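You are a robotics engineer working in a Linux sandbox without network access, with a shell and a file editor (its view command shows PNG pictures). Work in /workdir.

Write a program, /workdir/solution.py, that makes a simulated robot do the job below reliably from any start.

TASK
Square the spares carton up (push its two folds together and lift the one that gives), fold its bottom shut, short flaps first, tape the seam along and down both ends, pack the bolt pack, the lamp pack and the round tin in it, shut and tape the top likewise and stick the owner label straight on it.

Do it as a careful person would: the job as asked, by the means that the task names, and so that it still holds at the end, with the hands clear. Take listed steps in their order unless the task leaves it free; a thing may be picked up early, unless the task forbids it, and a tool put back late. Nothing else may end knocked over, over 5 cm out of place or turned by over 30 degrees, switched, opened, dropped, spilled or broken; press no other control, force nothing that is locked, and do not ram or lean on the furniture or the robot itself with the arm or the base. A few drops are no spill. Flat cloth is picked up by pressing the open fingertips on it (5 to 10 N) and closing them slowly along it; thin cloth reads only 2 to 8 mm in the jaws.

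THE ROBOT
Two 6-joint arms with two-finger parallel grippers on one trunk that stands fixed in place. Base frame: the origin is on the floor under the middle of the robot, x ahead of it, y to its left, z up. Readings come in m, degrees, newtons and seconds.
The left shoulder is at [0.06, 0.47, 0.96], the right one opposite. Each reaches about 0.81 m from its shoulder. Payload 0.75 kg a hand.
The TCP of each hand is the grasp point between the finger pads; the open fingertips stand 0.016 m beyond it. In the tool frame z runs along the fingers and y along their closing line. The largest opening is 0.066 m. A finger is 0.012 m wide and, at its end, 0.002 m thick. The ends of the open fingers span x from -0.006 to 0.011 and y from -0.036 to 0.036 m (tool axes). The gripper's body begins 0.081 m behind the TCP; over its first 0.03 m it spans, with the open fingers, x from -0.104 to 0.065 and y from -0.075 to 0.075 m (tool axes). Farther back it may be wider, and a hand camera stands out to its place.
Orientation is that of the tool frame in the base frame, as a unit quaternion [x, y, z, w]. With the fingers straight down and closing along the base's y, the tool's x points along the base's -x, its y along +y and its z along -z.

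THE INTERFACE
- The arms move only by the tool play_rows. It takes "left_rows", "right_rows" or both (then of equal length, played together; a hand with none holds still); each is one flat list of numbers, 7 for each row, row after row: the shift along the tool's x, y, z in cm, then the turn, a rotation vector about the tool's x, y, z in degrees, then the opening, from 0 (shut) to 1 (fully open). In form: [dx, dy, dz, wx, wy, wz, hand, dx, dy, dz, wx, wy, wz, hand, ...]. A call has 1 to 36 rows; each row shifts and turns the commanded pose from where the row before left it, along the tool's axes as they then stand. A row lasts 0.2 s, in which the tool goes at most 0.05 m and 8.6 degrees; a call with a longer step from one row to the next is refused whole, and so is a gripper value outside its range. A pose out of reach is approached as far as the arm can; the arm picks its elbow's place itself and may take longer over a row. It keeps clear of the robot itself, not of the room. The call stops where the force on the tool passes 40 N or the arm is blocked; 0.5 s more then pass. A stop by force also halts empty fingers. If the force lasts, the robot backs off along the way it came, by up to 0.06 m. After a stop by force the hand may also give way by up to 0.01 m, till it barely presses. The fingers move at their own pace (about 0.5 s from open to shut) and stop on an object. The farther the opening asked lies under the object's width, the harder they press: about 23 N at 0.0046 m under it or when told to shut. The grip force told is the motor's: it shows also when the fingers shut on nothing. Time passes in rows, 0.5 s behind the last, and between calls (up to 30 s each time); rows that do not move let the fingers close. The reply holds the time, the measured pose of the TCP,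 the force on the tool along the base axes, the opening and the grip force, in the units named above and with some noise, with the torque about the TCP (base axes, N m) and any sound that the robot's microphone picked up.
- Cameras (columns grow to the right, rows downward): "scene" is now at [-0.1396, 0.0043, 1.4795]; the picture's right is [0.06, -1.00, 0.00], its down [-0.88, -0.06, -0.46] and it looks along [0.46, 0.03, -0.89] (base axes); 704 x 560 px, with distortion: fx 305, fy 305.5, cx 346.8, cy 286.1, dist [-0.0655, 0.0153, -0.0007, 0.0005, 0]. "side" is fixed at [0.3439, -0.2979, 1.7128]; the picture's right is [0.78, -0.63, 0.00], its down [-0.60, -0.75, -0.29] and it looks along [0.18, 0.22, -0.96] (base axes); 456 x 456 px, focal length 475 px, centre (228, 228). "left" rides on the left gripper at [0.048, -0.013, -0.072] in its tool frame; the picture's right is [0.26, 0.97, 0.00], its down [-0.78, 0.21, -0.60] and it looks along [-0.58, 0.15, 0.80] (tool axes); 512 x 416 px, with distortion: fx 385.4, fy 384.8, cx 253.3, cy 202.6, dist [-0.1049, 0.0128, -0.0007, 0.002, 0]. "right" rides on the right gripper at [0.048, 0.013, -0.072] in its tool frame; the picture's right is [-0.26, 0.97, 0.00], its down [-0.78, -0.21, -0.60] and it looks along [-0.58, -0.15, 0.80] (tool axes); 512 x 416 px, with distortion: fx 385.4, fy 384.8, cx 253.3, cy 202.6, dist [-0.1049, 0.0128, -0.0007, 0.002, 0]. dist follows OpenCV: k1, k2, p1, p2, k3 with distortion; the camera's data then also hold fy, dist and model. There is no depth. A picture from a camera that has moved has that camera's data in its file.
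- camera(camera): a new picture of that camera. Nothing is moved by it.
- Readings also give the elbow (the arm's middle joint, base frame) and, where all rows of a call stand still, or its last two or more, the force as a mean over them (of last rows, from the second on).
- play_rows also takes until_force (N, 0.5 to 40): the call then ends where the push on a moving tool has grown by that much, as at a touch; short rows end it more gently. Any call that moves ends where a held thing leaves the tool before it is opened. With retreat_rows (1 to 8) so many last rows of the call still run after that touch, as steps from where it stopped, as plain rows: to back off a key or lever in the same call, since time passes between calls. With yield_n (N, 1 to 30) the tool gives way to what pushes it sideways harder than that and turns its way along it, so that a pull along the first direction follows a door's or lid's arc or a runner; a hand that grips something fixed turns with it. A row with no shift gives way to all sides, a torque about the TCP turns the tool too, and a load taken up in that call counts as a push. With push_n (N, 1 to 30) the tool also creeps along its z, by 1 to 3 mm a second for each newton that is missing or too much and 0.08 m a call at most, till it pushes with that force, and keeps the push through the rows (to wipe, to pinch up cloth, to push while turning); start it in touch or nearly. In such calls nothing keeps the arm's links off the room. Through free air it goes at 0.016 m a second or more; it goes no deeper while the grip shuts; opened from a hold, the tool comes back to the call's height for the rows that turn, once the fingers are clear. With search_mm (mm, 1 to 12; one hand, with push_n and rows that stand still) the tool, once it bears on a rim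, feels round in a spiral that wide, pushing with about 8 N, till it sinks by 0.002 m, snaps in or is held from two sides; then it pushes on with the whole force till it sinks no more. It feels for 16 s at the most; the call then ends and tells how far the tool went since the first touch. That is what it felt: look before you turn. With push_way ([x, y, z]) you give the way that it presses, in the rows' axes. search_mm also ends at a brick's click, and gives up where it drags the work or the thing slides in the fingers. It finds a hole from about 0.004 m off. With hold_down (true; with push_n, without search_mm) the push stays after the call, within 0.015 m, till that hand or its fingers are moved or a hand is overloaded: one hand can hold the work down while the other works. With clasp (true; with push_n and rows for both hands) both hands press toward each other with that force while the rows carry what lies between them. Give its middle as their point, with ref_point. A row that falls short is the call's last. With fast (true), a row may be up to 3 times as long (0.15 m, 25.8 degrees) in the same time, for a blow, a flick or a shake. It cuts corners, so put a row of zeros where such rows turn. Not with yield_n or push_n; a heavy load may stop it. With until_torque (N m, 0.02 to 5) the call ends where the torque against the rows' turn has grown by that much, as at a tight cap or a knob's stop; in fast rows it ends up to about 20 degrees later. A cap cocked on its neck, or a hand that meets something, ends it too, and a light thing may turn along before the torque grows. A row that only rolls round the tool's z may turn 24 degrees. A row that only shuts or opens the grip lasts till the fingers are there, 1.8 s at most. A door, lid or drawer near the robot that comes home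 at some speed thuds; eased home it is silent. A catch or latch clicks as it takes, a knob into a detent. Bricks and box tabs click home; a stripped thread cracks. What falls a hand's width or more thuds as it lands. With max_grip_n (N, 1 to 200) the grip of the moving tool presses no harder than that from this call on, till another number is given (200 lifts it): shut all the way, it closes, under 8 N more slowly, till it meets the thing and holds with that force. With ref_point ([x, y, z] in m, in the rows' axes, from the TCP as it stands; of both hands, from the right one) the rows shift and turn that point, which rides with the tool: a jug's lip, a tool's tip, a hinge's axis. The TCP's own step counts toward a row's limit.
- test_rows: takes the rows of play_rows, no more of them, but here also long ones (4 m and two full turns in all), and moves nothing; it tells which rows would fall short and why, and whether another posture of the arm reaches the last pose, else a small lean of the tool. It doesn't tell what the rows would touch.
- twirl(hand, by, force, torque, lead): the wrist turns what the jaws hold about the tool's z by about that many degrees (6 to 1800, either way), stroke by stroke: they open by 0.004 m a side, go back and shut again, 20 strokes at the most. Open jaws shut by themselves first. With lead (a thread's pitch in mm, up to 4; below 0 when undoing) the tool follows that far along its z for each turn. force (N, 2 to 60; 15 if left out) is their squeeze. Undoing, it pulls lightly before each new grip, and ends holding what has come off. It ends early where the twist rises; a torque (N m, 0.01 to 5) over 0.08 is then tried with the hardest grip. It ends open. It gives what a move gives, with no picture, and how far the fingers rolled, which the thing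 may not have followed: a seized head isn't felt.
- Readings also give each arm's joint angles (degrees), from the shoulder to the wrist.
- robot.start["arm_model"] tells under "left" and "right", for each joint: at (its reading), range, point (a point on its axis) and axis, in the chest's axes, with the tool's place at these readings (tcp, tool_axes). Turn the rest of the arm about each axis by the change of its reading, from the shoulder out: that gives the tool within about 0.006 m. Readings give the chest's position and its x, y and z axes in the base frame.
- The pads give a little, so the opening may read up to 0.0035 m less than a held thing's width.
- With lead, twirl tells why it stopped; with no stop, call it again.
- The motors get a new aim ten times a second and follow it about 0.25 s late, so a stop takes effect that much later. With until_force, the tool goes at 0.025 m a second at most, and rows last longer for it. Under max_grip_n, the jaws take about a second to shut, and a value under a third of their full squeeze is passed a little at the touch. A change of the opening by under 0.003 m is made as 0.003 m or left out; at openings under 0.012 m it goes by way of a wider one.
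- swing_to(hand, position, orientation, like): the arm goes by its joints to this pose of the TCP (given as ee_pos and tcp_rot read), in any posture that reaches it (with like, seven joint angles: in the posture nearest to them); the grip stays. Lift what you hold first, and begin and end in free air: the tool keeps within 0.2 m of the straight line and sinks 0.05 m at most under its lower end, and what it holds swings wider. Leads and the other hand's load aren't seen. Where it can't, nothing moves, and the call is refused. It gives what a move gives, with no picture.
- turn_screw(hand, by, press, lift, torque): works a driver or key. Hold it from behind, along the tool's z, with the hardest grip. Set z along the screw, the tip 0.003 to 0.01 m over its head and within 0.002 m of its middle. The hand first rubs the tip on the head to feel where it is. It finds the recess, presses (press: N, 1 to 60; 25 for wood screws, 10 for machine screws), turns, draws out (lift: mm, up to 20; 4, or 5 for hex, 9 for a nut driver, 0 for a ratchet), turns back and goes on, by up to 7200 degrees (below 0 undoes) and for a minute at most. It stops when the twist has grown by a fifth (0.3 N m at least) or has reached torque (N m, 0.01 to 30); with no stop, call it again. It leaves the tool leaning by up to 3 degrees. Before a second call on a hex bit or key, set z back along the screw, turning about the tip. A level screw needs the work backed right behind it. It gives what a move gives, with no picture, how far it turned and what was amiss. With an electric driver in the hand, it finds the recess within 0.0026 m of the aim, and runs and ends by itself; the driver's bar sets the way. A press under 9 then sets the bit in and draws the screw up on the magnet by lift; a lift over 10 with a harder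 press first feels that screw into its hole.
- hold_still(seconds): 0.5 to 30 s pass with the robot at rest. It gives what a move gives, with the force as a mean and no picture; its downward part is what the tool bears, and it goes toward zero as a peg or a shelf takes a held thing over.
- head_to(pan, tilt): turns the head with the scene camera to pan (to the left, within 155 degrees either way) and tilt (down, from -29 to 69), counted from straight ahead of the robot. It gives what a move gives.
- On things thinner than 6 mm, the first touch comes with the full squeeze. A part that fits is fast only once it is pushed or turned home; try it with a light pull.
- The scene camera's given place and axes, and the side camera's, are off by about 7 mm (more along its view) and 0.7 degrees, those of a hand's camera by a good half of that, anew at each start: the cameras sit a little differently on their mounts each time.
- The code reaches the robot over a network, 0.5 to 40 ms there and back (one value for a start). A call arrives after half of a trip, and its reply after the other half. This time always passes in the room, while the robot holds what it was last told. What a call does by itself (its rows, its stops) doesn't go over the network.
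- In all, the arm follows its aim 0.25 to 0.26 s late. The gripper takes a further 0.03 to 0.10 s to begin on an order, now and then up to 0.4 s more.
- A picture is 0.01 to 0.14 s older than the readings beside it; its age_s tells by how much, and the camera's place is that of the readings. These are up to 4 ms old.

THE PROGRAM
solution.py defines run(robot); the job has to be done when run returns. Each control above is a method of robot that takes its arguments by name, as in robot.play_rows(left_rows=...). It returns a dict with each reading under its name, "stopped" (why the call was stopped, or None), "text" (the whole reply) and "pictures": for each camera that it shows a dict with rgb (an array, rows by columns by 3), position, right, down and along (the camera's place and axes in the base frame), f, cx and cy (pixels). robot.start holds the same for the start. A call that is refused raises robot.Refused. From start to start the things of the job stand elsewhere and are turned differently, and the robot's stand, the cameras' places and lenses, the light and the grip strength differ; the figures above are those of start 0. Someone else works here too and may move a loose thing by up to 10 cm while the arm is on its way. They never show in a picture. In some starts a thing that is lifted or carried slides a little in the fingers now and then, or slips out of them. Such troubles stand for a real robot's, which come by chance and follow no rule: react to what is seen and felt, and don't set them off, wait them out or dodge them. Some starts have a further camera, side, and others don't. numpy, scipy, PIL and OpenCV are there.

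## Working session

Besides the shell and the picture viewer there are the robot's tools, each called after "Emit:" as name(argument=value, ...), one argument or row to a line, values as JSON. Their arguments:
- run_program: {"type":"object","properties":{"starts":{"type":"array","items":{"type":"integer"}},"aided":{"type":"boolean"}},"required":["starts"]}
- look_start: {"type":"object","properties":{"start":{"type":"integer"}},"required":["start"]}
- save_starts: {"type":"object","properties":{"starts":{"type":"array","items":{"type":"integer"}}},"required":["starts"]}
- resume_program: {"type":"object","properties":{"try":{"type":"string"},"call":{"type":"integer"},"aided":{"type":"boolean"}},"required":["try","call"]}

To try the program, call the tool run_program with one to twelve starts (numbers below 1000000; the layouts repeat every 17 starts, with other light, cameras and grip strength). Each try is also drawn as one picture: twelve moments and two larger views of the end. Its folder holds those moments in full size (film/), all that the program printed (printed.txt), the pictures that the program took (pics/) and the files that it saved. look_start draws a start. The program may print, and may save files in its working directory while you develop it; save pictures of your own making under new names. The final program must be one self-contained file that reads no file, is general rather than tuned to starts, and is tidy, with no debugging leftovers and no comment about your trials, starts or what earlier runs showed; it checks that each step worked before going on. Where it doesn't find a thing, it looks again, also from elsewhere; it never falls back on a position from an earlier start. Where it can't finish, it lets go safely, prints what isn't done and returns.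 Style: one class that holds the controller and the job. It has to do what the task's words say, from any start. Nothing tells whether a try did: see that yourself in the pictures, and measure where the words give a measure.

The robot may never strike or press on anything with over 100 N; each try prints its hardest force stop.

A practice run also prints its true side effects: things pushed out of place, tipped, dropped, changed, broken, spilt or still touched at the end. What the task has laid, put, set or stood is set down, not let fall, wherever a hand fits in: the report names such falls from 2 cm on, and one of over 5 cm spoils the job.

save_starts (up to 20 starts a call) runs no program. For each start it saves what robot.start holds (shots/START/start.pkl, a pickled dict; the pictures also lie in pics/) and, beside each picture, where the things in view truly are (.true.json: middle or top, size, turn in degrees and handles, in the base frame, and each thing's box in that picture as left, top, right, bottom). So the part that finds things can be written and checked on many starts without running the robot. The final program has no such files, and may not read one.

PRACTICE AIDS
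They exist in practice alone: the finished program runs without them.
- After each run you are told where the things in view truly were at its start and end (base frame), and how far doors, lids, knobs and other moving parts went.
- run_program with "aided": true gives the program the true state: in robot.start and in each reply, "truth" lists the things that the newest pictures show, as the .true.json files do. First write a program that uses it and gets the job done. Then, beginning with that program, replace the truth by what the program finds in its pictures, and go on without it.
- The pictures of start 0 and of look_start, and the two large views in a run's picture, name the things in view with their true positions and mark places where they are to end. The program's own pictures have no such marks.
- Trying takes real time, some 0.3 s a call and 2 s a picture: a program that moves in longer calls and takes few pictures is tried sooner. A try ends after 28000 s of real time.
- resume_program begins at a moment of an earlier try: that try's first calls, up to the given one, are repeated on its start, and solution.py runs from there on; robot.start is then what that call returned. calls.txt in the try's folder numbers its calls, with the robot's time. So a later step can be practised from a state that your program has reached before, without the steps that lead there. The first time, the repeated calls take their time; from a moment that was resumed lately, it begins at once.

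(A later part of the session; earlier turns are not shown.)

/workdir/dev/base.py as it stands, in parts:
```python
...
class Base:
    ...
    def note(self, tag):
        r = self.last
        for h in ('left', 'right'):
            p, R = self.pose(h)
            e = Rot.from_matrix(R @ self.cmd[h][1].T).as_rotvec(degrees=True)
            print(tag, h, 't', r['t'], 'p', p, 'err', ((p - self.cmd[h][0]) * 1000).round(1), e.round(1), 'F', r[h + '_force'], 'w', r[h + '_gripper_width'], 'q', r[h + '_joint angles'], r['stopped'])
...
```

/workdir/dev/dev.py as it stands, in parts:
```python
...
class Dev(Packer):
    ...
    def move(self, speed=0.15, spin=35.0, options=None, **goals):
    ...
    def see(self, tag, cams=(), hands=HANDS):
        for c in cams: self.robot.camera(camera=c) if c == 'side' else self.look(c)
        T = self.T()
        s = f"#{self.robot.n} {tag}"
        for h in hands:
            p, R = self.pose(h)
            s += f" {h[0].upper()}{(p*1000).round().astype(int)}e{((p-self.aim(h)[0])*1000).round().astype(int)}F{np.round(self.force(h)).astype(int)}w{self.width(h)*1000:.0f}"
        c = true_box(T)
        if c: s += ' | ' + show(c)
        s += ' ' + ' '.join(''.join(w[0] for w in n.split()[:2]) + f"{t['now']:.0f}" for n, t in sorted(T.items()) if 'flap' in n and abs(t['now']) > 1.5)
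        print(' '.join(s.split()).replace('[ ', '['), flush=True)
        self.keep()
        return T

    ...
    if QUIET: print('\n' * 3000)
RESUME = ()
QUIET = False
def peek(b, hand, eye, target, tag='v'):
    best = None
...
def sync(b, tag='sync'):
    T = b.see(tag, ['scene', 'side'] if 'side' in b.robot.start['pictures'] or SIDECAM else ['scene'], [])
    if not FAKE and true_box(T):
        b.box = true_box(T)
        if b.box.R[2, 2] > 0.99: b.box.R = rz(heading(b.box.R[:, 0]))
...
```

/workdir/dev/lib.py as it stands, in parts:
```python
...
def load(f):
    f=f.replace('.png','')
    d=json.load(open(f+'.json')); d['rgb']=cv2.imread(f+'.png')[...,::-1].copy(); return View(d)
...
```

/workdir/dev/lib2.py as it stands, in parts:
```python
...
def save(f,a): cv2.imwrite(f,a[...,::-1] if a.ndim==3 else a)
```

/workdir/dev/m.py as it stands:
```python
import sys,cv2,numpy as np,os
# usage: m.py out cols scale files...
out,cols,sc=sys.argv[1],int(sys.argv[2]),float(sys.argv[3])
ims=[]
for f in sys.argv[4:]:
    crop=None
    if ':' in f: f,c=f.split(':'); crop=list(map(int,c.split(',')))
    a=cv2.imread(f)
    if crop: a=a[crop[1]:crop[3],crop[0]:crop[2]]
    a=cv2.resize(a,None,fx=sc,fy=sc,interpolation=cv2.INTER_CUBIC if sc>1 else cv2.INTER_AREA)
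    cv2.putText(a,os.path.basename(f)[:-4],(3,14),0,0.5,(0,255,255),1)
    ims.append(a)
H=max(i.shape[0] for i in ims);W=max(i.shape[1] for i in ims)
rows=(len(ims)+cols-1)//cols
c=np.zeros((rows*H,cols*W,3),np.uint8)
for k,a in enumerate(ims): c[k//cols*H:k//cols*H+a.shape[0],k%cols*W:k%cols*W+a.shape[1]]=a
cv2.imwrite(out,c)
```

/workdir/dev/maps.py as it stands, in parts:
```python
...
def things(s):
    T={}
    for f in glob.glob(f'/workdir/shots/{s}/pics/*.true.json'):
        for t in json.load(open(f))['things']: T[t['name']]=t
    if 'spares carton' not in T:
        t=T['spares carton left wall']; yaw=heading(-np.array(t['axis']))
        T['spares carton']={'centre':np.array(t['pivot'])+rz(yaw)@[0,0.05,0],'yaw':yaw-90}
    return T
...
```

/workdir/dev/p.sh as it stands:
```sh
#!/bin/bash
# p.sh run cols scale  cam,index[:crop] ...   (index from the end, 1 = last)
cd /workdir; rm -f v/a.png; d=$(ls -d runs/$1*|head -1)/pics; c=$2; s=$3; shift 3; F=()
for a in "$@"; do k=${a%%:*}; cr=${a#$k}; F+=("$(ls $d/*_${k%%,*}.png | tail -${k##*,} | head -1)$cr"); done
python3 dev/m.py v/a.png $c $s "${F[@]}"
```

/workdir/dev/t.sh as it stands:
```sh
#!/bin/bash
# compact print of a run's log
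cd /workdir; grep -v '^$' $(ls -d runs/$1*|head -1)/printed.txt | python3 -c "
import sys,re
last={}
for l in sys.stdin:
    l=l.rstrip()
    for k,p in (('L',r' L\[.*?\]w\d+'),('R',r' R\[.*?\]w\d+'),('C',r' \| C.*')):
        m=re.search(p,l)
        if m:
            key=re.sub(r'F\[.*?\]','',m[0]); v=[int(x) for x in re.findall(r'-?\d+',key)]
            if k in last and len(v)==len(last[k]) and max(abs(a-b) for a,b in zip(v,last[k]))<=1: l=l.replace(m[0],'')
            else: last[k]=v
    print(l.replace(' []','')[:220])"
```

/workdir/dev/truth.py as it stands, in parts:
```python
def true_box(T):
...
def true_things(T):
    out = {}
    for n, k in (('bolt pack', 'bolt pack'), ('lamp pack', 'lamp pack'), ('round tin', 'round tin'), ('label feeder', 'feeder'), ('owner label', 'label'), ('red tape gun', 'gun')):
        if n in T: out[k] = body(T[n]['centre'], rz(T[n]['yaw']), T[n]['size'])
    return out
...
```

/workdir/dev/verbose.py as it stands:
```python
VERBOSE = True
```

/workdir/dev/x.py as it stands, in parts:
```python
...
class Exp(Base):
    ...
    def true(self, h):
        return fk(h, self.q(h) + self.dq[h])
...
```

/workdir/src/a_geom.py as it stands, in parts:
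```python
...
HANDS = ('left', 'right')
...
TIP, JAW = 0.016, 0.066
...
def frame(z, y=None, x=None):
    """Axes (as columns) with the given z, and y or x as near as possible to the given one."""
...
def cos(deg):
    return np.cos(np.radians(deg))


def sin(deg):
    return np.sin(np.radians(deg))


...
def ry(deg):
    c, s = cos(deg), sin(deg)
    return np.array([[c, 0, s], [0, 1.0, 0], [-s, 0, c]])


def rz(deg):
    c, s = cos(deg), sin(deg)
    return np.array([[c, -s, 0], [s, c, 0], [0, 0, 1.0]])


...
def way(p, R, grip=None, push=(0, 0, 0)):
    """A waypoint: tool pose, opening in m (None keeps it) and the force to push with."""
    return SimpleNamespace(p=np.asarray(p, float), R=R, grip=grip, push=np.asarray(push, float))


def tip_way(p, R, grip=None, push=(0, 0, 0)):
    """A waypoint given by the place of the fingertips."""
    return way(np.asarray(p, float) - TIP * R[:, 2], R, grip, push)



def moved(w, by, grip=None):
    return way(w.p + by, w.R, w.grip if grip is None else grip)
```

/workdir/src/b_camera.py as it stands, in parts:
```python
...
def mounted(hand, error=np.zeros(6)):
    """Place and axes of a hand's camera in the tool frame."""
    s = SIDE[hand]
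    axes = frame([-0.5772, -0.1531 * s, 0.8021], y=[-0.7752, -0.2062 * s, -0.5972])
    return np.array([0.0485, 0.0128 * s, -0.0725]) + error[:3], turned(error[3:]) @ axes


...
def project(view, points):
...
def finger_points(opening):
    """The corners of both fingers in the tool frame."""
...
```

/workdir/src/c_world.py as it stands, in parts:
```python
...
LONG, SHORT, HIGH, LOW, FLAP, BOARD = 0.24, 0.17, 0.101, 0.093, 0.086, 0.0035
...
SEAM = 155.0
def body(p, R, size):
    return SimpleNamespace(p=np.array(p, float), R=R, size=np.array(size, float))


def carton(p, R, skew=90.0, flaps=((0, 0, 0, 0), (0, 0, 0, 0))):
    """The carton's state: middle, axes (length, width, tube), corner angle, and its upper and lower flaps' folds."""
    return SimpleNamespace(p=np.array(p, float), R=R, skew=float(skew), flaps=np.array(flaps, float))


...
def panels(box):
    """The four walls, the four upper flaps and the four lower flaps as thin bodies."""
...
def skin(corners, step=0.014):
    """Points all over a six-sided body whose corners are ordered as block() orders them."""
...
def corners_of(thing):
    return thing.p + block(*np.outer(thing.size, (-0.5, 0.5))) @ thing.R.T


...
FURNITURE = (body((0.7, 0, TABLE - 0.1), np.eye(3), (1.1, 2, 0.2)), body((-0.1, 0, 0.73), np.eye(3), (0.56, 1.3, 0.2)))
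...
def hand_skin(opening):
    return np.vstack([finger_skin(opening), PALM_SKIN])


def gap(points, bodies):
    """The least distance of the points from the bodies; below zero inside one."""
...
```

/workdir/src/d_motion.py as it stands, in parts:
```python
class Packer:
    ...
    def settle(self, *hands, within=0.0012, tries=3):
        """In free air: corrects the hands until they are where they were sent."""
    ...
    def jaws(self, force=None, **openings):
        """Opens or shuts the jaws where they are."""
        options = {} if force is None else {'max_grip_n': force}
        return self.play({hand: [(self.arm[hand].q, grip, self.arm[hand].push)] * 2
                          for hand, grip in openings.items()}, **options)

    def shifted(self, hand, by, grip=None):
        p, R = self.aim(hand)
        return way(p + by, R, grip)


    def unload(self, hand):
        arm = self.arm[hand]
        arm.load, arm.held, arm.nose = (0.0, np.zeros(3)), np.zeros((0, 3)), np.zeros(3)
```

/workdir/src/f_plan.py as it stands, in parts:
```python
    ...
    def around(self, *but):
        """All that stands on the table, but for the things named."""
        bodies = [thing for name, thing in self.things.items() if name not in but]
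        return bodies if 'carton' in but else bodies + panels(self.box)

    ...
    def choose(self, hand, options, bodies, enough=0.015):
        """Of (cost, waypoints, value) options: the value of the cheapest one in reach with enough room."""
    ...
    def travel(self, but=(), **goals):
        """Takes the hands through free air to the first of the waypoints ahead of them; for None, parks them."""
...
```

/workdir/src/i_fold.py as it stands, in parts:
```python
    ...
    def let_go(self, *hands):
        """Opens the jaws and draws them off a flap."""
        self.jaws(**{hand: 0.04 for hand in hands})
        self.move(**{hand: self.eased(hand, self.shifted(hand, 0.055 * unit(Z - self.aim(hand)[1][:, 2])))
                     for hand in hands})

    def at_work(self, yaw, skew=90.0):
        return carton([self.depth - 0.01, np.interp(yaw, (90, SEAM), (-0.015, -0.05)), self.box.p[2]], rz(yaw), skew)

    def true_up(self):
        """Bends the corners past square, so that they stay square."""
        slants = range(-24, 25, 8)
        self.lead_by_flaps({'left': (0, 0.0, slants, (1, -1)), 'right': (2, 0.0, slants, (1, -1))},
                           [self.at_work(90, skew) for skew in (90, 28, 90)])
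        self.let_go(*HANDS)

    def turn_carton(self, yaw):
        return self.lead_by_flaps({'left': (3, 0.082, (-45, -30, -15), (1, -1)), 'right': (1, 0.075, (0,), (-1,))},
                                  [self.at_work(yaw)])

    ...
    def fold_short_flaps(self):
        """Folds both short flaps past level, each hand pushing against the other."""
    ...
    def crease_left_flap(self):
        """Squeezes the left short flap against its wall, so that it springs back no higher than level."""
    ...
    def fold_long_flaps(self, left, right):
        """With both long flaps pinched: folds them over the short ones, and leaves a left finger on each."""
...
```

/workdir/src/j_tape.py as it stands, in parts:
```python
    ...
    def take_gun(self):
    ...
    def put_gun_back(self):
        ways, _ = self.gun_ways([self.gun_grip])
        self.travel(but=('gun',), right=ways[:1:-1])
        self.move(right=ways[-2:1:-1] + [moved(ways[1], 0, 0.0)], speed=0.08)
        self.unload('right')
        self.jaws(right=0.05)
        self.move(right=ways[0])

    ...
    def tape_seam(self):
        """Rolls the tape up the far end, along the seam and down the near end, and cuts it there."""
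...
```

```bash
cd /workdir && cat dev/lib2.py && cat > /tmp/a.py <<'EOF'
exec(open('/workdir/dev/lib2.py').read())
box = carton([0,0,.772], np.eye(3), 90, [[0]*4,[90]*4]); P = panels(box)[:8]
for name,h,s,turn,side,L in (('lamp',.04,-.038,90,1,.1),('bolt',.035,.034,90,1,.085),('tin',.031,-.09,0,-1,.055)):
  for tilt in (24,27,30,33):
    out=[]
    for lat in ((-.028,-.032,-.036,-.04) if turn else (0,)):
        R = rz(turn) @ frame([-sin(tilt),0,-cos(tilt)], x=side*X)
        w = tip_way([s,lat,.7275+h-.017], R)
        pts = w.p + hand_skin(.058) @ R.T
        out.append((lat,[round(1000*min(gap(pts,[P[k]]),gap(pts,[P[k+4]]))) for k in range(4)]))
    print(name,tilt,out)
EOF
timeout 100 python3 /tmp/a.py; python3 - <<'EOF'
import json,glob
for s in range(17):
    T={}
    for f in glob.glob(f'/workdir/shots/{s}/pics/*.true.json'):
        for t in json.load(open(f))['things']: T[t['name']]=t
    print(s, *[f"{n[:5]}({T[n]['centre'][0]:.2f},{T[n]['centre'][1]:.2f},{T[n]['yaw']:.0f})" for n in ('bolt pack','lamp pack','round tin','label feeder','owner label','red tape gun') if n in T], [T[n]['size'] for n in ('bolt pack','lamp pack','round tin') if s<2])
EOF
```

```text
import json,glob,os,sys,pickle,time
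for f in sorted(glob.glob('/workdir/src/[a-c]*.py')): exec(compile(open(f).read(),f,'exec'))
np.set_printoptions(precision=4, suppress=True, linewidth=200)
def save(f,a): cv2.imwrite(f,a[...,::-1] if a.ndim==3 else a)
lamp 24 [(-0.028, [83, 7, 7, 7]), (-0.032, [83, 11, 7, 3]), (-0.036, [83, 15, 7, -1]), (-0.04, [83, 19, 7, 1])]
lamp 27 [(-0.028, [83, 1, 7, 14]), (-0.032, [83, 5, 7, 10]), (-0.036, [83, 9, 7, 6]), (-0.04, [83, 13, 7, 2])]
lamp 30 [(-0.028, [83, -1, 7, 22]), (-0.032, [83, 0, 7, 18]), (-0.036, [83, 0, 7, 14]), (-0.04, [83, 4, 7, 10])]
lamp 33 [(-0.028, [83, -1, 7, 30]), (-0.032, [83, -1, 7, 26]), (-0.036, [83, 0, 7, 22]), (-0.04, [83, 0, 7, 18])]
bolt 24 [(-0.028, [11, 7, 79, 7]), (-0.032, [11, 11, 79, 3]), (-0.036, [11, 15, 79, -1]), (-0.04, [11, 19, 79, 0])]
bolt 27 [(-0.028, [11, 1, 79, 14]), (-0.032, [11, 5, 79, 10]), (-0.036, [11, 8, 79, 6]), (-0.04, [11, 10, 79, 2])]
bolt 30 [(-0.028, [11, -1, 79, 22]), (-0.032, [11, 0, 79, 18]), (-0.036, [11, 0, 79, 14]), (-0.04, [11, 1, 79, 10])]
bolt 33 [(-0.028, [11, -1, 79, 30]), (-0.032, [11, -1, 79, 26]), (-0.036, [11, 0, 79, 22]), (-0.04, [11, 0, 79, 18])]
tin 24 [(0, [46, 10, 6, 10])]
tin 27 [(0, [40, 10, 12, 10])]
tin 30 [(0, [35, 10, 18, 10])]
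tin 33 [(0, [31, 10, 22, 10])]
0 bolt (0.46,0.39,155) lamp (0.38,-0.32,-97) round(0.40,0.30,-112) label(0.53,0.26,-90) owner(0.51,0.26,-90) [[0.085, 0.05, 0.035], [0.1, 0.046, 0.04], [0.055, 0.055, 0.031]]
1 bolt (0.42,0.38,-80) lamp (0.33,-0.32,-93) round(0.32,0.30,-167) label(0.51,0.27,-90) owner(0.48,0.27,-90) [[0.085, 0.05, 0.035], [0.1, 0.046, 0.04], [0.055, 0.055, 0.031]]
2 bolt (0.51,0.40,94) lamp (0.36,-0.39,-92) round(0.37,0.25,-16) label(0.56,0.27,-90) owner(0.54,0.27,-90) []
3 bolt (0.43,0.27,-21) lamp (0.35,-0.36,-79) round(0.39,0.46,65) label(0.56,0.27,-90) owner(0.54,0.27,-90) []
4 bolt (0.46,0.27,-111) lamp (0.38,-0.34,-84) round(0.47,0.42,-114) label(0.64,0.25,-96) owner(0.61,0.25,-96) []
5 bolt (0.36,0.30,-118) lamp (0.38,-0.32,-93) round(0.40,0.42,18) label(0.56,0.27,-90) owner(0.54,0.27,-90) []
6 bolt (0.36,0.25,127) lamp (0.28,-0.31,-100) round(0.38,0.45,113) label(0.50,0.29,-91) owner(0.47,0.29,-91) red t(0.49,-0.41,3) []
7 bolt (0.29,0.26,62) lamp (0.30,-0.36,-93) round(0.33,0.38,-103) label(0.47,0.27,-92) owner(0.45,0.27,-92) []
8 bolt (0.29,0.24,165) lamp (0.33,-0.40,-126) round(0.32,0.39,36) label(0.51,0.26,-105) owner(0.48,0.27,-105) []
9 bolt (0.36,0.46,179) lamp (0.38,-0.32,-93) round(0.42,0.28,-153) label(0.56,0.27,-90) owner(0.54,0.27,-90) []
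10 bolt (0.49,0.25,156) lamp (0.37,-0.34,-84) round(0.36,0.33,24) label(0.64,0.27,-101) owner(0.61,0.27,-101) []
11 bolt (0.34,0.28,158) lamp (0.30,-0.37,-83) round(0.38,0.42,-130) label(0.53,0.28,-58) owner(0.51,0.27,-58) red t(0.51,-0.40,8) []
12 bolt (0.57,0.40,21) lamp (0.39,-0.32,-121) round(0.45,0.33,133) label(0.57,0.26,-90) owner(0.54,0.26,-90) []
13 bolt (0.30,0.27,42) lamp (0.27,-0.32,-77) round(0.39,0.46,119) label(0.53,0.27,-86) owner(0.51,0.26,-86) []
14 bolt (0.40,0.26,-86) lamp (0.38,-0.32,-93) round(0.48,0.43,-39) label(0.56,0.27,-90) owner(0.54,0.27,-90) []
15 bolt (0.39,0.25,104) lamp (0.38,-0.32,-93) round(0.43,0.44,-144) label(0.56,0.27,-90) owner(0.54,0.27,-90) []
16 bolt (0.40,0.30,-141) lamp (0.38,-0.32,-93) round(0.46,0.41,-146) label(0.56,0.27,-90) owner(0.54,0.27,-90) []
```

```bash
cd /workdir && cat >> src/c_world.py <<'EOF'

# What is packed, from the right end on: size, and where along the carton it is lowered and where it is set down.
GOODS = {'round tin': ((0.055, 0.055, 0.031), -0.075, -0.089), 'lamp pack': ((0.1, 0.046, 0.04), -0.024, -0.037),
         'bolt pack': ((0.085, 0.05, 0.035), 0.031, 0.022)}
EOF
cat >> src/k_pack.py <<'EOF'

    def pack(self, name):
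        """Takes a thing gently by its sides and sets it down in the carton, the hand leant so that it fits in."""
        thing, (size, lowered, set_down) = self.things[name], GOODS[name]
        hand, tin = HANDS[int(thing.p[1] < 0)], name == 'round tin'
        grip = tip_way([0.0 if tin else 0.04 - size[0] / 2, 0, size[2] / 2 - 0.017],
                       frame([-sin(27), 0, -cos(27)], x=-X if tin else X))
        options = []
        for turn in range(0, 360, 15 if tin else 180):
            Q = thing.R @ rz(turn)
            hold = way(thing.p + Q @ grip.p, Q @ grip.R, JAW)
            ways = [moved(hold, 0.05 * Z), hold, moved(hold, 0.08 * Z)]
            options.append((0.002 * (1 + Q[0, 0]), ways, ways))
        ways = self.choose(hand, options, [FURNITURE[1], *self.around(name)])
        self.travel(**{hand: ways, HANDS[hand == 'left']: None})
        self.settle(hand)
        self.move(speed=0.06, **{hand: ways[1]})
        self.jaws(10, **{hand: 0.0})
        self.note('gripped', ['scene'])
        arm = self.arm[hand]
        arm.held, arm.load = (skin(corners_of(body((0, 0, 0), np.eye(3), size))) - grip.p) @ grip.R, (0.05, np.zeros(3))
        del self.things[name]
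        self.move(speed=0.08, **{hand: moved(ways[2], 0, 0.0)})
        self.note('lifted', ['scene'])
        Q = self.box.R @ rz(0 if tin else 90)

        def inside(along, height, opening=None):
            spot = self.box.p + self.box.R @ [along, 0 if tin else -0.035, height + size[2] - 0.017 - (LOW - BOARD) / 2]
            return tip_way(spot, Q @ grip.R, opening)

        ways = [inside(lowered, 0.2), inside(lowered, 0.1), inside(lowered, 0.006), inside(set_down, 0.003), inside(set_down, -0.003)]
        self.travel(**{hand: ways})
        self.settle(hand)
        self.note('above', ['scene', hand])
        self.move(speed=0.08, **{hand: ways[1:3]})
        self.note('down', ['scene', hand])
        self.move(speed=0.03, **{hand: ways[3:]})
        self.note('set', ['scene', hand])
        self.unload(hand)
        self.jaws(200, **{hand: size[1] + 0.006})
        self.move(speed=0.1, **{hand: [inside(set_down, 0.03), inside(lowered, 0.05), inside(lowered, 0.2)]})
        self.note('out', ['scene', hand])
EOF
python3 - <<'EOF'
s=open('/workdir/dev/dev.py').read()
s=s.replace("""        print(' '.join(s.split())""","""        for n in WATCH:
            if n in T: s += f" {n[:4]}{(np.array(T[n]['centre'])*1000).round().astype(int)}y{T[n]['yaw']:.0f}"
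        print(' '.join(s.split())""").replace("RESUME = ()\n","RESUME = ()\nWATCH = ()\n")
open('/workdir/dev/dev.py','w').write(s)
EOF
cat > dev/e33.py <<'EOF'
RESUME = ('059_start1', 170)
def main(b):
    global WATCH
    for n in GOODS:
        WATCH = [n]
        b.pack(n)
    WATCH = GOODS
    b.travel(left=None, right=None)
    sync(b)
QUIET = True
EOF
./mk dev/e33.py && timeout 200 python3 dev/fake.py
```

```text
chose left room 0.0150 cost 0.0009
175 gripped, 176 lifted,   File "solution.py", line 1431, in run
    main(b)
    ~~~~^^^
  File "solution.py", line 1499, in main
    b.pack(n)
    ~~~~~~^^^
  File "solution.py", line 1305, in pack
    self.travel(**{hand: ways})
    ~~~~~~~~~~~^^^^^^^^^^^^^^^^
  File "solution.py", line 849, in travel
    raise RuntimeError(f'a pose is out of reach of the {hand} arm')
RuntimeError: a pose is out of reach of the left arm


robot time 11 cpu 0
least room between the arms [] palm {}
```

```bash
cd /workdir && python3 - <<'EOF'
s=open('src/k_pack.py').read()
s=s.replace("""        grip = tip_way([0.0 if tin else 0.04 - size[0] / 2, 0, size[2] / 2 - 0.017],
                       frame([-sin(27), 0, -cos(27)], x=-X if tin else X))""","""        grip = tip_way([0.0 if tin else 0.04 - size[0] / 2, 0, size[2] / 2 - 0.017],
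                       ry(33) @ frame(-Z, x=-X) if tin else ry(27) @ frame(-Z, x=X))""")
s=s.replace("ways = [inside(lowered, 0.2), inside(lowered, 0.1),","ways = [inside(0.0, 0.2), inside(lowered, 0.13),")
s=s.replace("inside(lowered, 0.05), inside(lowered, 0.2)]","inside(lowered, 0.05), *ways[1::-1]]")
open('src/k_pack.py','w').write(s)
EOF
./mk dev/e33.py && timeout 200 python3 dev/fake.py
```

```text
chose left room 0.0150 cost 0.0009
175 gripped, 176 lifted,   File "solution.py", line 1431, in run
    main(b)
    ~~~~^^^
  File "solution.py", line 1499, in main
    b.pack(n)
    ~~~~~~^^^
  File "solution.py", line 1305, in pack
    self.travel(**{hand: ways})
    ~~~~~~~~~~~^^^^^^^^^^^^^^^^
  File "solution.py", line 849, in travel
    raise RuntimeError(f'a pose is out of reach of the {hand} arm')
RuntimeError: a pose is out of reach of the left arm


robot time 11 cpu 0
least room between the arms [] palm {}
```

```bash
cd /workdir && ./mk dev/e33.py dev/verbose.py && timeout 200 python3 dev/fake.py | grep no: | tail -2
```

```text
  no: 0.189[8, -177, 15, -1] | 0.194[23, -179, 30, 0] | 0.192[-1, -174, 6, -5] | 0.194[23, -179, 30, 0] | 0.192[-1, -174, 6, -5]
175 gripped, 176 lifted,   no: 0.551[38, 26, 61, 126] | 0.589[57, 24, 61, 133] | 0.582[66, 28, 48, 125] | 0.593[71, 26, 52, 128] | 0.593[72, 26, 51, 128]
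```

```bash
cd /workdir && python3 - <<'EOF'
s=open('src/i_fold.py').read()
s=s.replace('''    def at_work(self, yaw, skew=90.0):
        return carton([self.depth - 0.01, np.interp(yaw, (90, SEAM), (-0.015, -0.05)), self.box.p[2]], rz(yaw), skew)

''','')
s=s.replace("[self.at_work(90, skew) for skew in (90, 28, 90)])","[carton([self.depth - 0.01, -0.015, self.box.p[2]], rz(90), skew) for skew in (90, 28, 90)])")
s=s.replace("def turn_carton(self, yaw):","def turn_carton(self, x, y, yaw):").replace("[self.at_work(yaw)])","[carton([x, y, self.box.p[2]], rz(yaw))])")
open('src/i_fold.py','w').write(s)
EOF
cat > dev/e33.py <<'EOF'
RESUME = ('059_start1', 161)
def main(b):
    global WATCH
    sync(b)
    b.turn_carton(0.415, 0.005, 90)
    b.let_go(*HANDS)
    b.travel(left=None, right=None)
    for n in GOODS:
        sync(b)
        WATCH = [n]
        b.pack(n)
    WATCH = GOODS
    b.travel(left=None, right=None)
    sync(b)
QUIET = True
EOF
./mk dev/e33.py dev/verbose.py && timeout 200 python3 dev/fake.py | tail -22 | cut -c1-250
```

```text
161 sync, chose left room 0.0150 cost 0.0015
chose right room 0.0150 cost 0.0000
167 pinched, 171 sync,   no: 0.189[8, -177, 15, -1] | 0.194[23, -179, 30, 0] | 0.192[-1, -174, 6, -5] | 0.194[23, -179, 30, 0] | 0.192[-1, -174, 6, -5]
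chose left room 0.0150 cost 0.0009
177 gripped, 178 lifted, 183 above, 184 down, 185 set, 187 out, 187 sync, chose right room 0.0005 cost 0.0021
193 gripped, 194 lifted, 198 above, 199 down, 200 set, 202 out, 202 sync, chose left room 0.0150 cost 0.0017
208 gripped, 209 lifted, 213 above, 214 down, 215 set, 217 out, 218 sync, 
robot time 114 cpu 4
least room between the arms [] palm {(198, 'r', 5): 6, (199, 'r', 5): -2, (200, 'r', 5): -2, (213, 'l', 5): 1, (214, 'l', 5): -6, (215, 'l', 5): -6}
```

Emit:
resume_program(
  try="059_start1",
  call=161,
  aided=true,
)

```text
start 1: the program ran to its end; ended at 394 s after 90 calls; force stops 0; side effects: none; picture: runs/060_start1/film.png
truly, at the start (base frame, m): spares carton middle [0.445, 0.05, 0.722], turned -90.0 degrees; bolt pack middle [0.424, 0.384, 0.737], turned -80.0 degrees; spares carton inside top [0.4, 0.05, 0.808], turned -90.0 degrees; lamp pack middle [0.333, -0.32, 0.74], turned -93.0 degrees; round tin middle [0.318, 0.305, 0.735], turned -167.0 degrees; owner label middle [0.485, 0.265, 0.795], turned -90.0 degrees; spares carton back bottom flap middle [0.351, -0.12, 0.732], turned to 0.0 degrees (shut 90.0, open 0.0); label feeder middle [0.511, 0.265, 0.757], turned -90.0 degrees; spares carton left bottom flap middle [0.355, 0.085, 0.729], turned to 0.0 degrees (shut 90.0, open 0.0); spares carton left wall middle [0.445, 0.085, 0.729], turned to 2.0 degrees (shut 90.0, open 0.0); spares carton front bottom flap middle [0.351, 0.05, 0.722], turned to 0.0 degrees (shut 90.0, open 0.0); spares carton back wall middle [0.445, -0.12, 0.732], turned to 178.0 degrees (shut 90.0, open 0.0); spares carton left top flap middle [0.535, 0.085, 0.729], turned to 0.0 degrees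 (shut 90.0, open 0.0); spares carton front top flap middle [0.539, 0.05, 0.722], turned to 0.0 degrees (shut 90.0, open 0.0); spares carton back top flap middle [0.539, -0.12, 0.732], turned to 0.0 degrees (shut 90.0, open 0.0)
truly, at the end (base frame, m): spares carton middle [0.329, 0.002, 0.772], turned 90.0 degrees; bolt pack middle [0.456, 0.031, 0.744], turned 2.0 degrees; spares carton inside top [0.416, 0.002, 0.728], turned 90.0 degrees; lamp pack middle [0.446, -0.031, 0.747], turned 1.0 degrees; round tin middle [0.42, -0.087, 0.743], turned 46.0 degrees; owner label middle [0.485, 0.265, 0.795], turned -90.0 degrees; red tape gun middle [0.525, -0.379, 0.749], turned 2.0 degrees; spares carton left top flap middle [0.416, -0.121, 0.862], turned to -1.1 degrees (shut 90.0, open 0.0); spares carton right top flap middle [0.415, 0.123, 0.862], turned to 0.7 degrees (shut 90.0, open 0.0); label feeder middle [0.511, 0.265, 0.757], turned -90.0 degrees
truly, parts that move: spares carton back bottom flap turns from 90 (shut) to 0 (open) degrees: 0 at the start, 0 to 90.3 on the way, 90.2 at the end; spares carton left bottom flap turns from 90 (shut) to 0 (open) degrees: 0 at the start, 0 to 96.8 on the way, 89.9 at the end; spares carton left wall turns from 90 (shut) to 0 (open) degrees: 2 at the start, 2 to 89.8 on the way, 89.8 at the end; spares carton front bottom flap turns from 90 (shut) to 0 (open) degrees: 0 at the start, 0 to 90.3 on the way, 90.2 at the end; spares carton back wall turns from 90 (shut) to 0 (open) degrees: 178 at the start, 90.1 to 178 on the way, 90.2 at the end; spares carton left top flap turns from 90 (shut) to 0 (open) degrees: 0 at the start, -1.3 to 0 on the way, -1.1 at the end; spares carton front top flap turns from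 90 (shut) to 0 (open) degrees: 0 at the start, 0 to 1.3 on the way, 0.4 at the end; spares carton back top flap turns from 90 (shut) to 0 (open) degrees: 0 at the start, -0.1 to 1.4 on the way, -0.1 at the end
```

```bash
cd /workdir && bash dev/t.sh 060
```

```text
#163 sync | C[444 -47 772] h176 r0 t0 s90 bb90 fb90 lb92
chose left room 0.0150 cost 0.0015
chose right room 0.0150 cost 0.0000
#166 pinched L[363 47 891]e[-1 1 0]F[-1 2 3]w3 R[511 -140 891]e[-1 -1 -1]F[-3 -3 3]w3 | C[444 -44 772] h176 r-0 t0 s90 fb90 lb92 rb90
#172 sync | C[414 9 772] h91 r-0 t0 s90
  no: 0.189[8, -177, 15, -1] | 0.194[23, -179, 30, 0] | 0.192[-1, -174, 6, -5] | 0.194[23, -179, 30, 0] | 0.192[-1, -174, 6, -5]
chose left room 0.0150 cost 0.0009
#179 gripped L[314 298 746]e[1 0 -1]F[-2 3 2]w52 R[292 -471 1058]e[-2 0 -1]F[3 2 1]w40 | C[414 9 772] h91 r0 t0 s90 bb90 fb90 lb92 rb90 roun[315 307 736]y-166
#181 lifted L[315 298 826]e[1 1 -1]F[2 -2 -6]w52 | C[414 9 772] h91 r0 t0 s90 bb90 fb90 lb92 rb90 roun[315 307 816]y-166
#188 above L[413 18 954]e[0 1 -1]F[-5 2 -4]w52 | C[414 9 772] h91 r0 t0 s90 bb90 fb90 rb90 roun[414 12 944]y46
#191 down L[414 -59 762]e[-1 -1 1]F[-8 9 3]w52 | C[414 9 772] h91 r0 t0 s90 bb90 fb90 lb92 rb90 roun[416 -65 752]y46
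#194 set L[415 -73 754]e[0 -2 2]F[-9 9 4]w52 | C[414 9 772] h91 r0 t0 s90 bb90 fb90 lb91 rb90 roun[417 -79 743]y46
#198 out L[413 17 957]e[-1 0 2]F[9 -9 0]w60 | C[414 9 772] h91 r0 t0 s90 bb90 fb90 rb90 roun[419 -81 743]y47
#200 sync
chose right room 0.0005 cost 0.0021
#205 gripped L[292 471 1057]e[-3 0 -1]F[2 -2 1]w60 R[331 -324 756]e[-2 -1 -1]F[-3 -4 2]w45 | C[414 9 772] h91 r0 t0 s90 bb90 fb90 lb90 lamp[335 -320 740]y-93
#207 lifted R[330 -324 837]e[-3 -2 -1]F[0 -1 -5]w45 | C[414 9 772] h91 r0 t0 s90 bb90 fb90 lb90 lamp[334 -321 821]y-93
#213 above R[439 11 969]e[-3 2 4]F[-9 -14 -5]w45 | C[414 9 772] h91 r0 t0 s90 bb90 fb90 rb90 lamp[439 16 953]y1
#216 down R[441 -14 775]e[-1 1 4]F[0 1 2]w45 | C[414 9 772] h91 r0 t0 s90 bb90 fb90 lb90 rb90 lamp[443 -9 759]y2
#219 set R[442 -27 767]e[0 1 5]F[0 -2 1]w45 | C[414 9 772] h91 r0 t0 s90 bb90 fb90 lb90 rb90 lamp[444 -22 751]y1
#223 out R[441 9 968]e[-1 0 3]F[-9 -15 -4]w52 | C[414 9 772] h91 r0 t0 s90 bb90 fb90 rb90 lamp[444 -20 747]y2
#225 sync
chose left room 0.0150 cost 0.0017
#230 gripped L[425 390 751]e[2 1 -1]F[-4 0 3]w50 R[293 -472 1062]e[-1 -1 3]F[5 1 2]w52 | C[414 9 772] h91 r0 t0 s90 bb90 fb90 rb90 bolt[421 383 738]y-79
#232 lifted L[421 390 828]e[-2 1 -3]F[-2 -1 -8]w50 | C[414 9 772] h91 r0 t0 s90 bb90 fb90 rb90 bolt[417 383 815]y-79
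#238 above L[442 9 960]e[0 0 1]F[10 -16 -1]w50 | C[414 9 772] h91 r0 t0 s90 bb90 fb90 lb90 rb90 bolt[452 11 946]y2
#241 down L[441 40 768]e[0 0 2]F[-3 4 0]w50 R[292 -472 1061]e[-3 0 2]F[3 0 2]w52 | C[414 9 772] h91 r0 t0 s90 bb90 fb90 lb90 rb90 bolt[451 43 754]y2
#244 set L[446 30 766]e[4 -1 9]F[-5 9 6]w50 | C[416 5 772] h90 r-0 t0 s90 bb90 fb90 lb90 rb90 bolt[456 33 751]y2
#248 out L[442 10 965]e[0 0 6]F[-8 13 -2]w55 | C[416 2 772] h90 r0 t0 s90 fb90 lb90 rb90 bolt[456 31 744]y2
#251 sync | C[416 2 772] h90 r0 t0 s90 roun[420 -87 743]y46 lamp[446 -31 747]y1 bolt[456 31 744]y2
```

```bash
cd /workdir && ls runs/060_start1/pics | tail -12 | tr '\n' ' '; bash dev/p.sh 060 2 1.4 scene,1:200,200,520,480 scene,3:200,200,520,480 side,1:60,60,380,340 left,1:100,60,420,340
```

```text
288_scene.json 288_scene.png 289_left.json 289_left.png 292_scene.json 292_scene.png 293_left.json 293_left.png 295_scene.json 295_scene.png 296_side.json 296_side.png 
```

View /workdir/v/a.png

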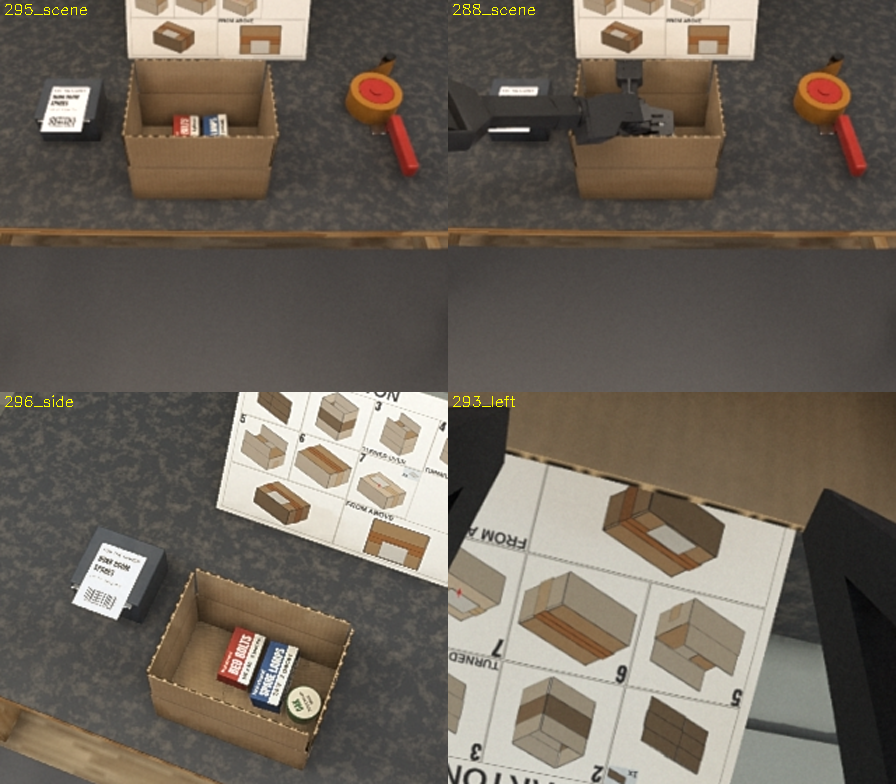

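```bash
cd /workdir; ls -d runs/*/views.pkl | head -30 | tr '\n' ' '; cat > /tmp/a.py <<'EOF'
exec(open('/workdir/dev/lib2.py').read())
ims=[]
for r in ('011_start1','011_start4'):
    V=pickle.load(open(f'/workdir/runs/{r}/views.pkl','rb'))
    S=pickle.load(open(f'/workdir/runs/{r}/states.pkl','rb')); st=pickle.loads(S[max(S)])
    V=[v for v in (V if not isinstance(V,tuple) else V[1]) if hasattr(v,'camera')]
    for h in HANDS:
        a=st['arm'][h]; print(r,h,a.offset.round(2),a.mount,a.shift)
        vs=[v for v in V if v.camera==h]
        im=np.percentile([v.rgb for v in vs],75,axis=0).astype(np.uint8)
        im=cv2.resize(np.clip(im*1.8,0,255).astype(np.uint8),None,fx=2,fy=2)
        v=vs[0]; v.p,v.R=mounted(h,a.mount)
        for f in finger_points(v.opening):
            for u in project(v,f): cv2.circle(im,tuple((u*2+.5).round().astype(int)),3,(255,0,0),-1)
        ims.append(im[200:640])
save('/workdir/v/a.png',cv2.resize(np.vstack([np.hstack(ims[:2]),np.hstack(ims[2:])]),None,fx=.75,fy=.75,interpolation=cv2.INTER_AREA))
EOF
timeout 100 python3 /tmp/a.py
```

```text
runs/011_start1/views.pkl runs/011_start4/views.pkl runs/012_start4/views.pkl runs/013_start4/views.pkl runs/014_start4/views.pkl runs/015_start4/views.pkl runs/016_start4/views.pkl runs/017_start4/views.pkl runs/018_start4/views.pkl runs/019_start4/views.pkl runs/020_start4/views.pkl runs/021_start4/views.pkl runs/022_start1/views.pkl runs/023_start1/views.pkl runs/024_start1/views.pkl runs/025_start1/views.pkl runs/026_start1/views.pkl runs/027_start1/views.pkl runs/028_start1/views.pkl runs/029_start1/views.pkl runs/030_start1/views.pkl runs/031_start1/views.pkl runs/032_start1/views.pkl runs/033_start1/views.pkl runs/034_start1/views.pkl runs/035_start1/views.pkl runs/036_start1/views.pkl runs/037_start1/views.pkl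 runs/038_start1/views.pkl runs/039_start1/views.pkl 011_start1 left [ 1.76  0.14  0.01 -2.81 -2.1  -0.63] [-0.0065  0.0019  0.0019  0.0087 -0.2172  0.0034] [-0.      0.0012  0.    ]
011_start1 right [-0.22  0.31  0.07 -1.08  1.26 -1.25] [ 0.0032 -0.0005 -0.0049 -0.1113  0.2023 -0.0065] [ 0.     -0.0012  0.0035]
011_start4 left [ 0.7  -0.2  -0.04 -1.45  0.04 -0.43] [-0.0002  0.0005  0.0023 -0.0743 -0.1577  0.0028] [-0.0001  0.0018 -0.0022]
011_start4 right [-1.21 -0.05  0.57  3.77 -1.01 -2.22] [ 0.0012  0.0015 -0.0032 -0.2279 -0.1751 -0.0155] [ 0.0001 -0.0018  0.0044]
```

View /workdir/v/a.png

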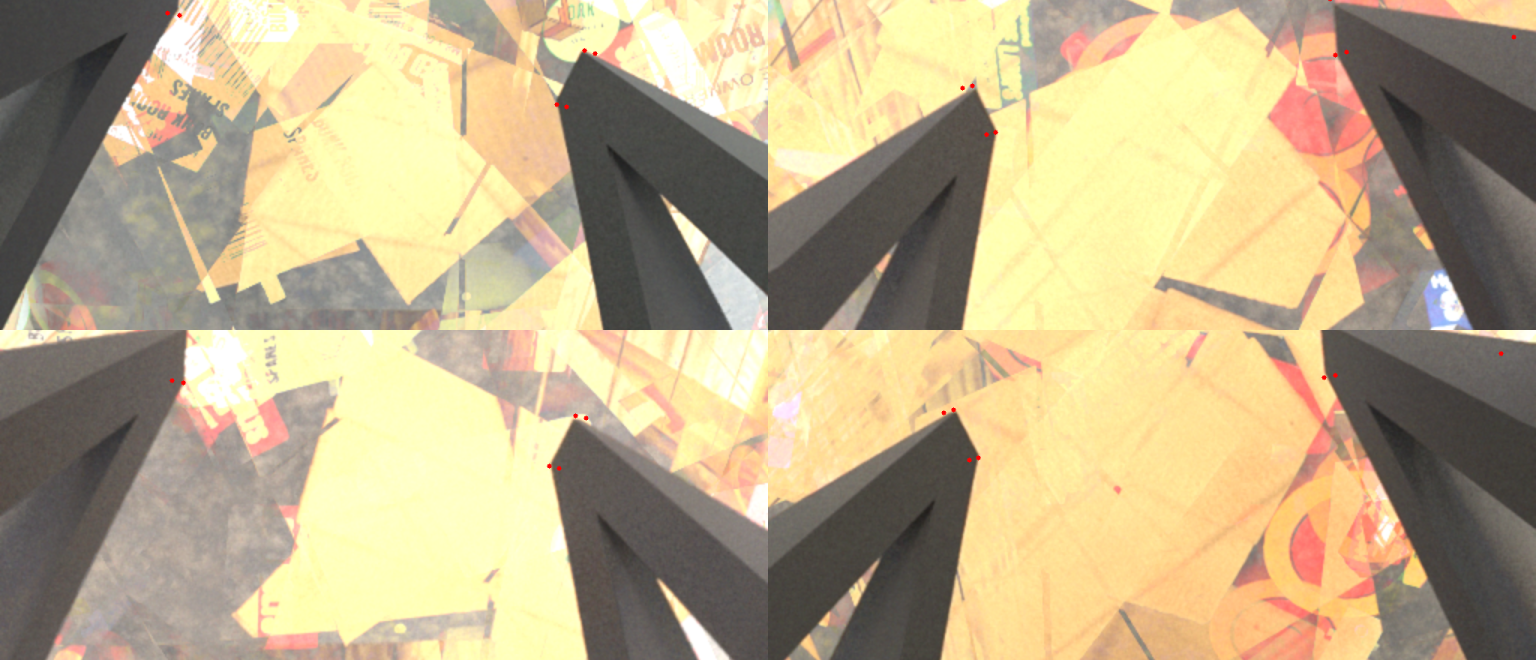

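```bash
cd /workdir && cat >> dev/lib2.py <<'EOF'
exec(open('/workdir/dev/truth.py').read())
EDGES12=[(i,j) for i in range(8) for j in range(i) if bin(i^j).count('1')==1]
def draw(v,bodies,col=(255,0,0),im=None,s=2,gain=1.3):
    if im is None: im=cv2.resize(np.clip(v.rgb*gain,0,255).astype(np.uint8),None,fx=s,fy=s,interpolation=cv2.INTER_CUBIC)
    for b in bodies:
        c=corners_of(b)
        for i,j in EDGES12:
            P=np.linspace(c[i],c[j],12); P=P[(P-v.p)@v.R[:,2]>.02]
            if len(P)>1: cv2.polylines(im,[(((project(v,P)+.5)*s-.5)*8).round().astype(np.int32)],False,col,1,cv2.LINE_AA,3)
    return im
def tile(ims,cols,f=1.0,out='/workdir/v/a.png'):
    H,W=max(i.shape[0] for i in ims),max(i.shape[1] for i in ims)
    A=np.zeros((-(-len(ims)//cols)*H,cols*W,3),np.uint8)
    for k,i in enumerate(ims): A[k//cols*H:k//cols*H+i.shape[0],k%cols*W:k%cols*W+i.shape[1]]=i if i.ndim==3 else i[...,None]
    save(out,cv2.resize(A,None,fx=f,fy=f,interpolation=cv2.INTER_AREA))
def views(r): return pickle.load(open(glob.glob(f'/workdir/runs/{r}*/views.pkl')[0],'rb'))
def state(r,n=9999):
    S=pickle.load(open(glob.glob(f'/workdir/runs/{r}*/states.pkl')[0],'rb')); return pickle.loads(S[max(k for k in S if k<=n)])
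EOF
cat > /tmp/a.py <<'EOF'
exec(open('/workdir/dev/lib2.py').read())
V=views('060'); ims=[]
box=None
for v in V:
    if v.camera=='scene': box=true_box(v.truth) or box
    elif v.n in (188,191,213,216,238,248):
        print(v.n,v.camera,v.read.round()); ims.append(draw(v,panels(box)[4:8]+list(true_things(v.truth).values())))
for n in (178,204,229): print(n,[state('060',n)['arm'][h].q.round() for h in HANDS])
tile(ims,3,.55)
EOF
timeout 100 python3 /tmp/a.py
```

```text
188 left [ 43.  30.  73.  31.  58. 124.]
191 left [ 48.  57.  61.  35.  42. 120.]
213 right [ 59.  47.  37. -21.  79.  60.]
216 right [ 58.  53.  65. -28.  49.  74.]
238 left [ 56.  43.  48. -21.  78.  63.]
248 left [ 56.  42.  48. -21.  78.  63.]
178 [array([ 54.,  31., 124., -44.,  47., -32.]), array([  0., -25., 115.,   0.,  88.,   0.])]
204 [array([  0., -25., 115.,  -0.,  88.,   0.]), array([ 41.,  31., 117., -24.,  54., 151.])]
229 [array([  -1.,   30.,  121.,   50.,   36., -124.]), array([  0., -25., 115.,   0.,  88.,  -0.])]
```

View /workdir/v/a.png

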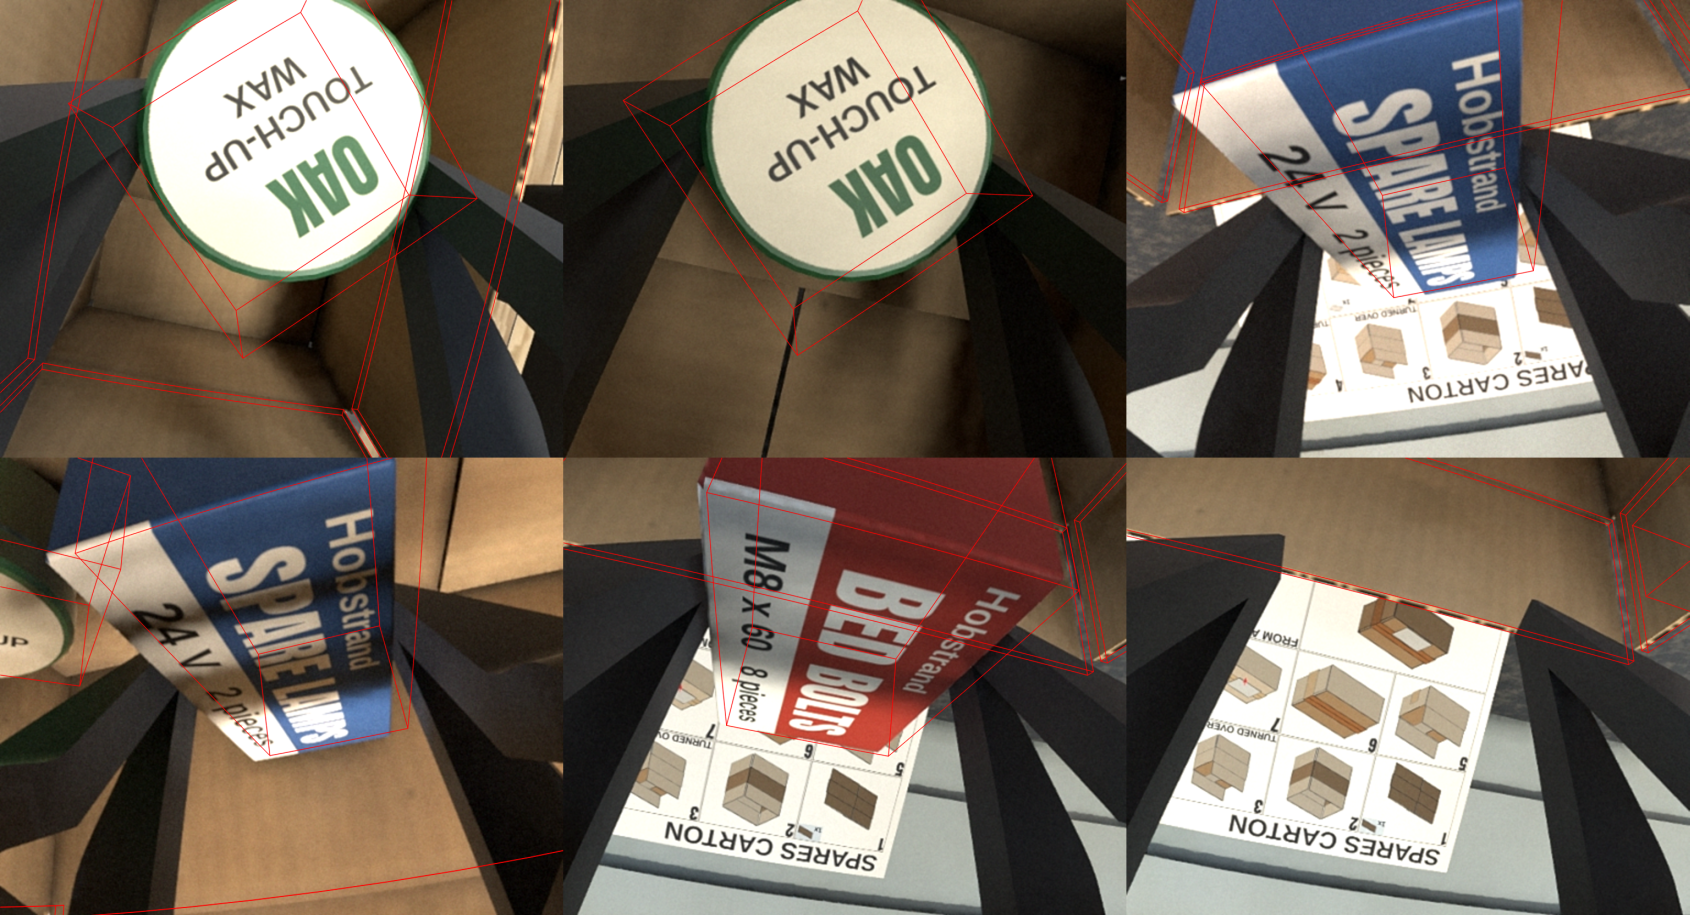

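```bash
cd /workdir && cat > dev/e34.py <<'EOF'
RESUME = ('060_start1', 251)
def main(b):
    global WATCH
    sync(b)
    b.fold_short_flaps()
    b.crease_left_flap()
    WATCH = GOODS
    sync(b)
    WATCH = ()
    b.fold_long_flaps(**b.turn_carton(b.depth - 0.01, -0.05, SEAM))
    sync(b)
    b.things.update({k: v for k, v in true_things(b.T()).items() if k == 'gun'})
    b.take_gun()
    b.tape_seam()
    b.move(left=b.shifted('left', [0, 0.03, 0.05]))
    b.put_gun_back()
    b.travel(left=None, right=None)
    sync(b)
QUIET = True
EOF
./mk dev/e34.py && timeout 200 python3 dev/fake.py | tail -22 | cut -c1-450
```

```text
251 sync, 256 folded, chose left room 0.0100 cost 0.0012
263 squeezed, 264 sync, chose left room 0.0150 cost 0.0015
chose right room 0.0150 cost 0.0000
270 pinched, 275 held, chose left room 0.0150 cost 0.0018
280 30, 281 60, 282 folded, chose right room 0.0150 cost 0.0000
288 30, 289 60, 290 folded, 293 astride, 294 sync, chose right room 0.0150 cost 0.0014
300 gripped, 303 in hand, 304 [-0.151 -0.058 10.   ], 308 [-0.136 -0.002 12.   ], 309 [ -0.104   0.012 -12.   ], 310 [ -0.035   0.012 -12.   ], 312 [ 0.116  0.012 15.   ], 313 [ 0.143 -0.009 55.   ], 314 [ 0.136 -0.01  55.   ], 315 [ 0.136 -0.007 55.   ], 316 [ 0.136 -0.012 55.   ], 317 [ 0.136 -0.006 55.   ], 318 [ 0.136 -0.056 56.   ], 319 [ 0.136 -0.06  45.   ], 320 [ 0.136 -0.06  40.   ], 321 [ 0.138 -0.06  35.   ], 322 [ 0.14 -0.06 30.  ], 3
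329 sync, 
robot time 165 cpu 4
least room between the arms [(311, 0.002)] palm {(255, 'l', 4): 1, (255, 'r', 6): -2, (256, 'l', 4): 3, (256, 'r', 6): 3, (274, 'r', 5): 0, (280, 'l', 7): -1, (281, 'l', 7): -2, (289, 'r', 5): 1, (292, 'l', 7): 1, (317, 'r', 13): 0, (318, 'r', 13): 5}
```

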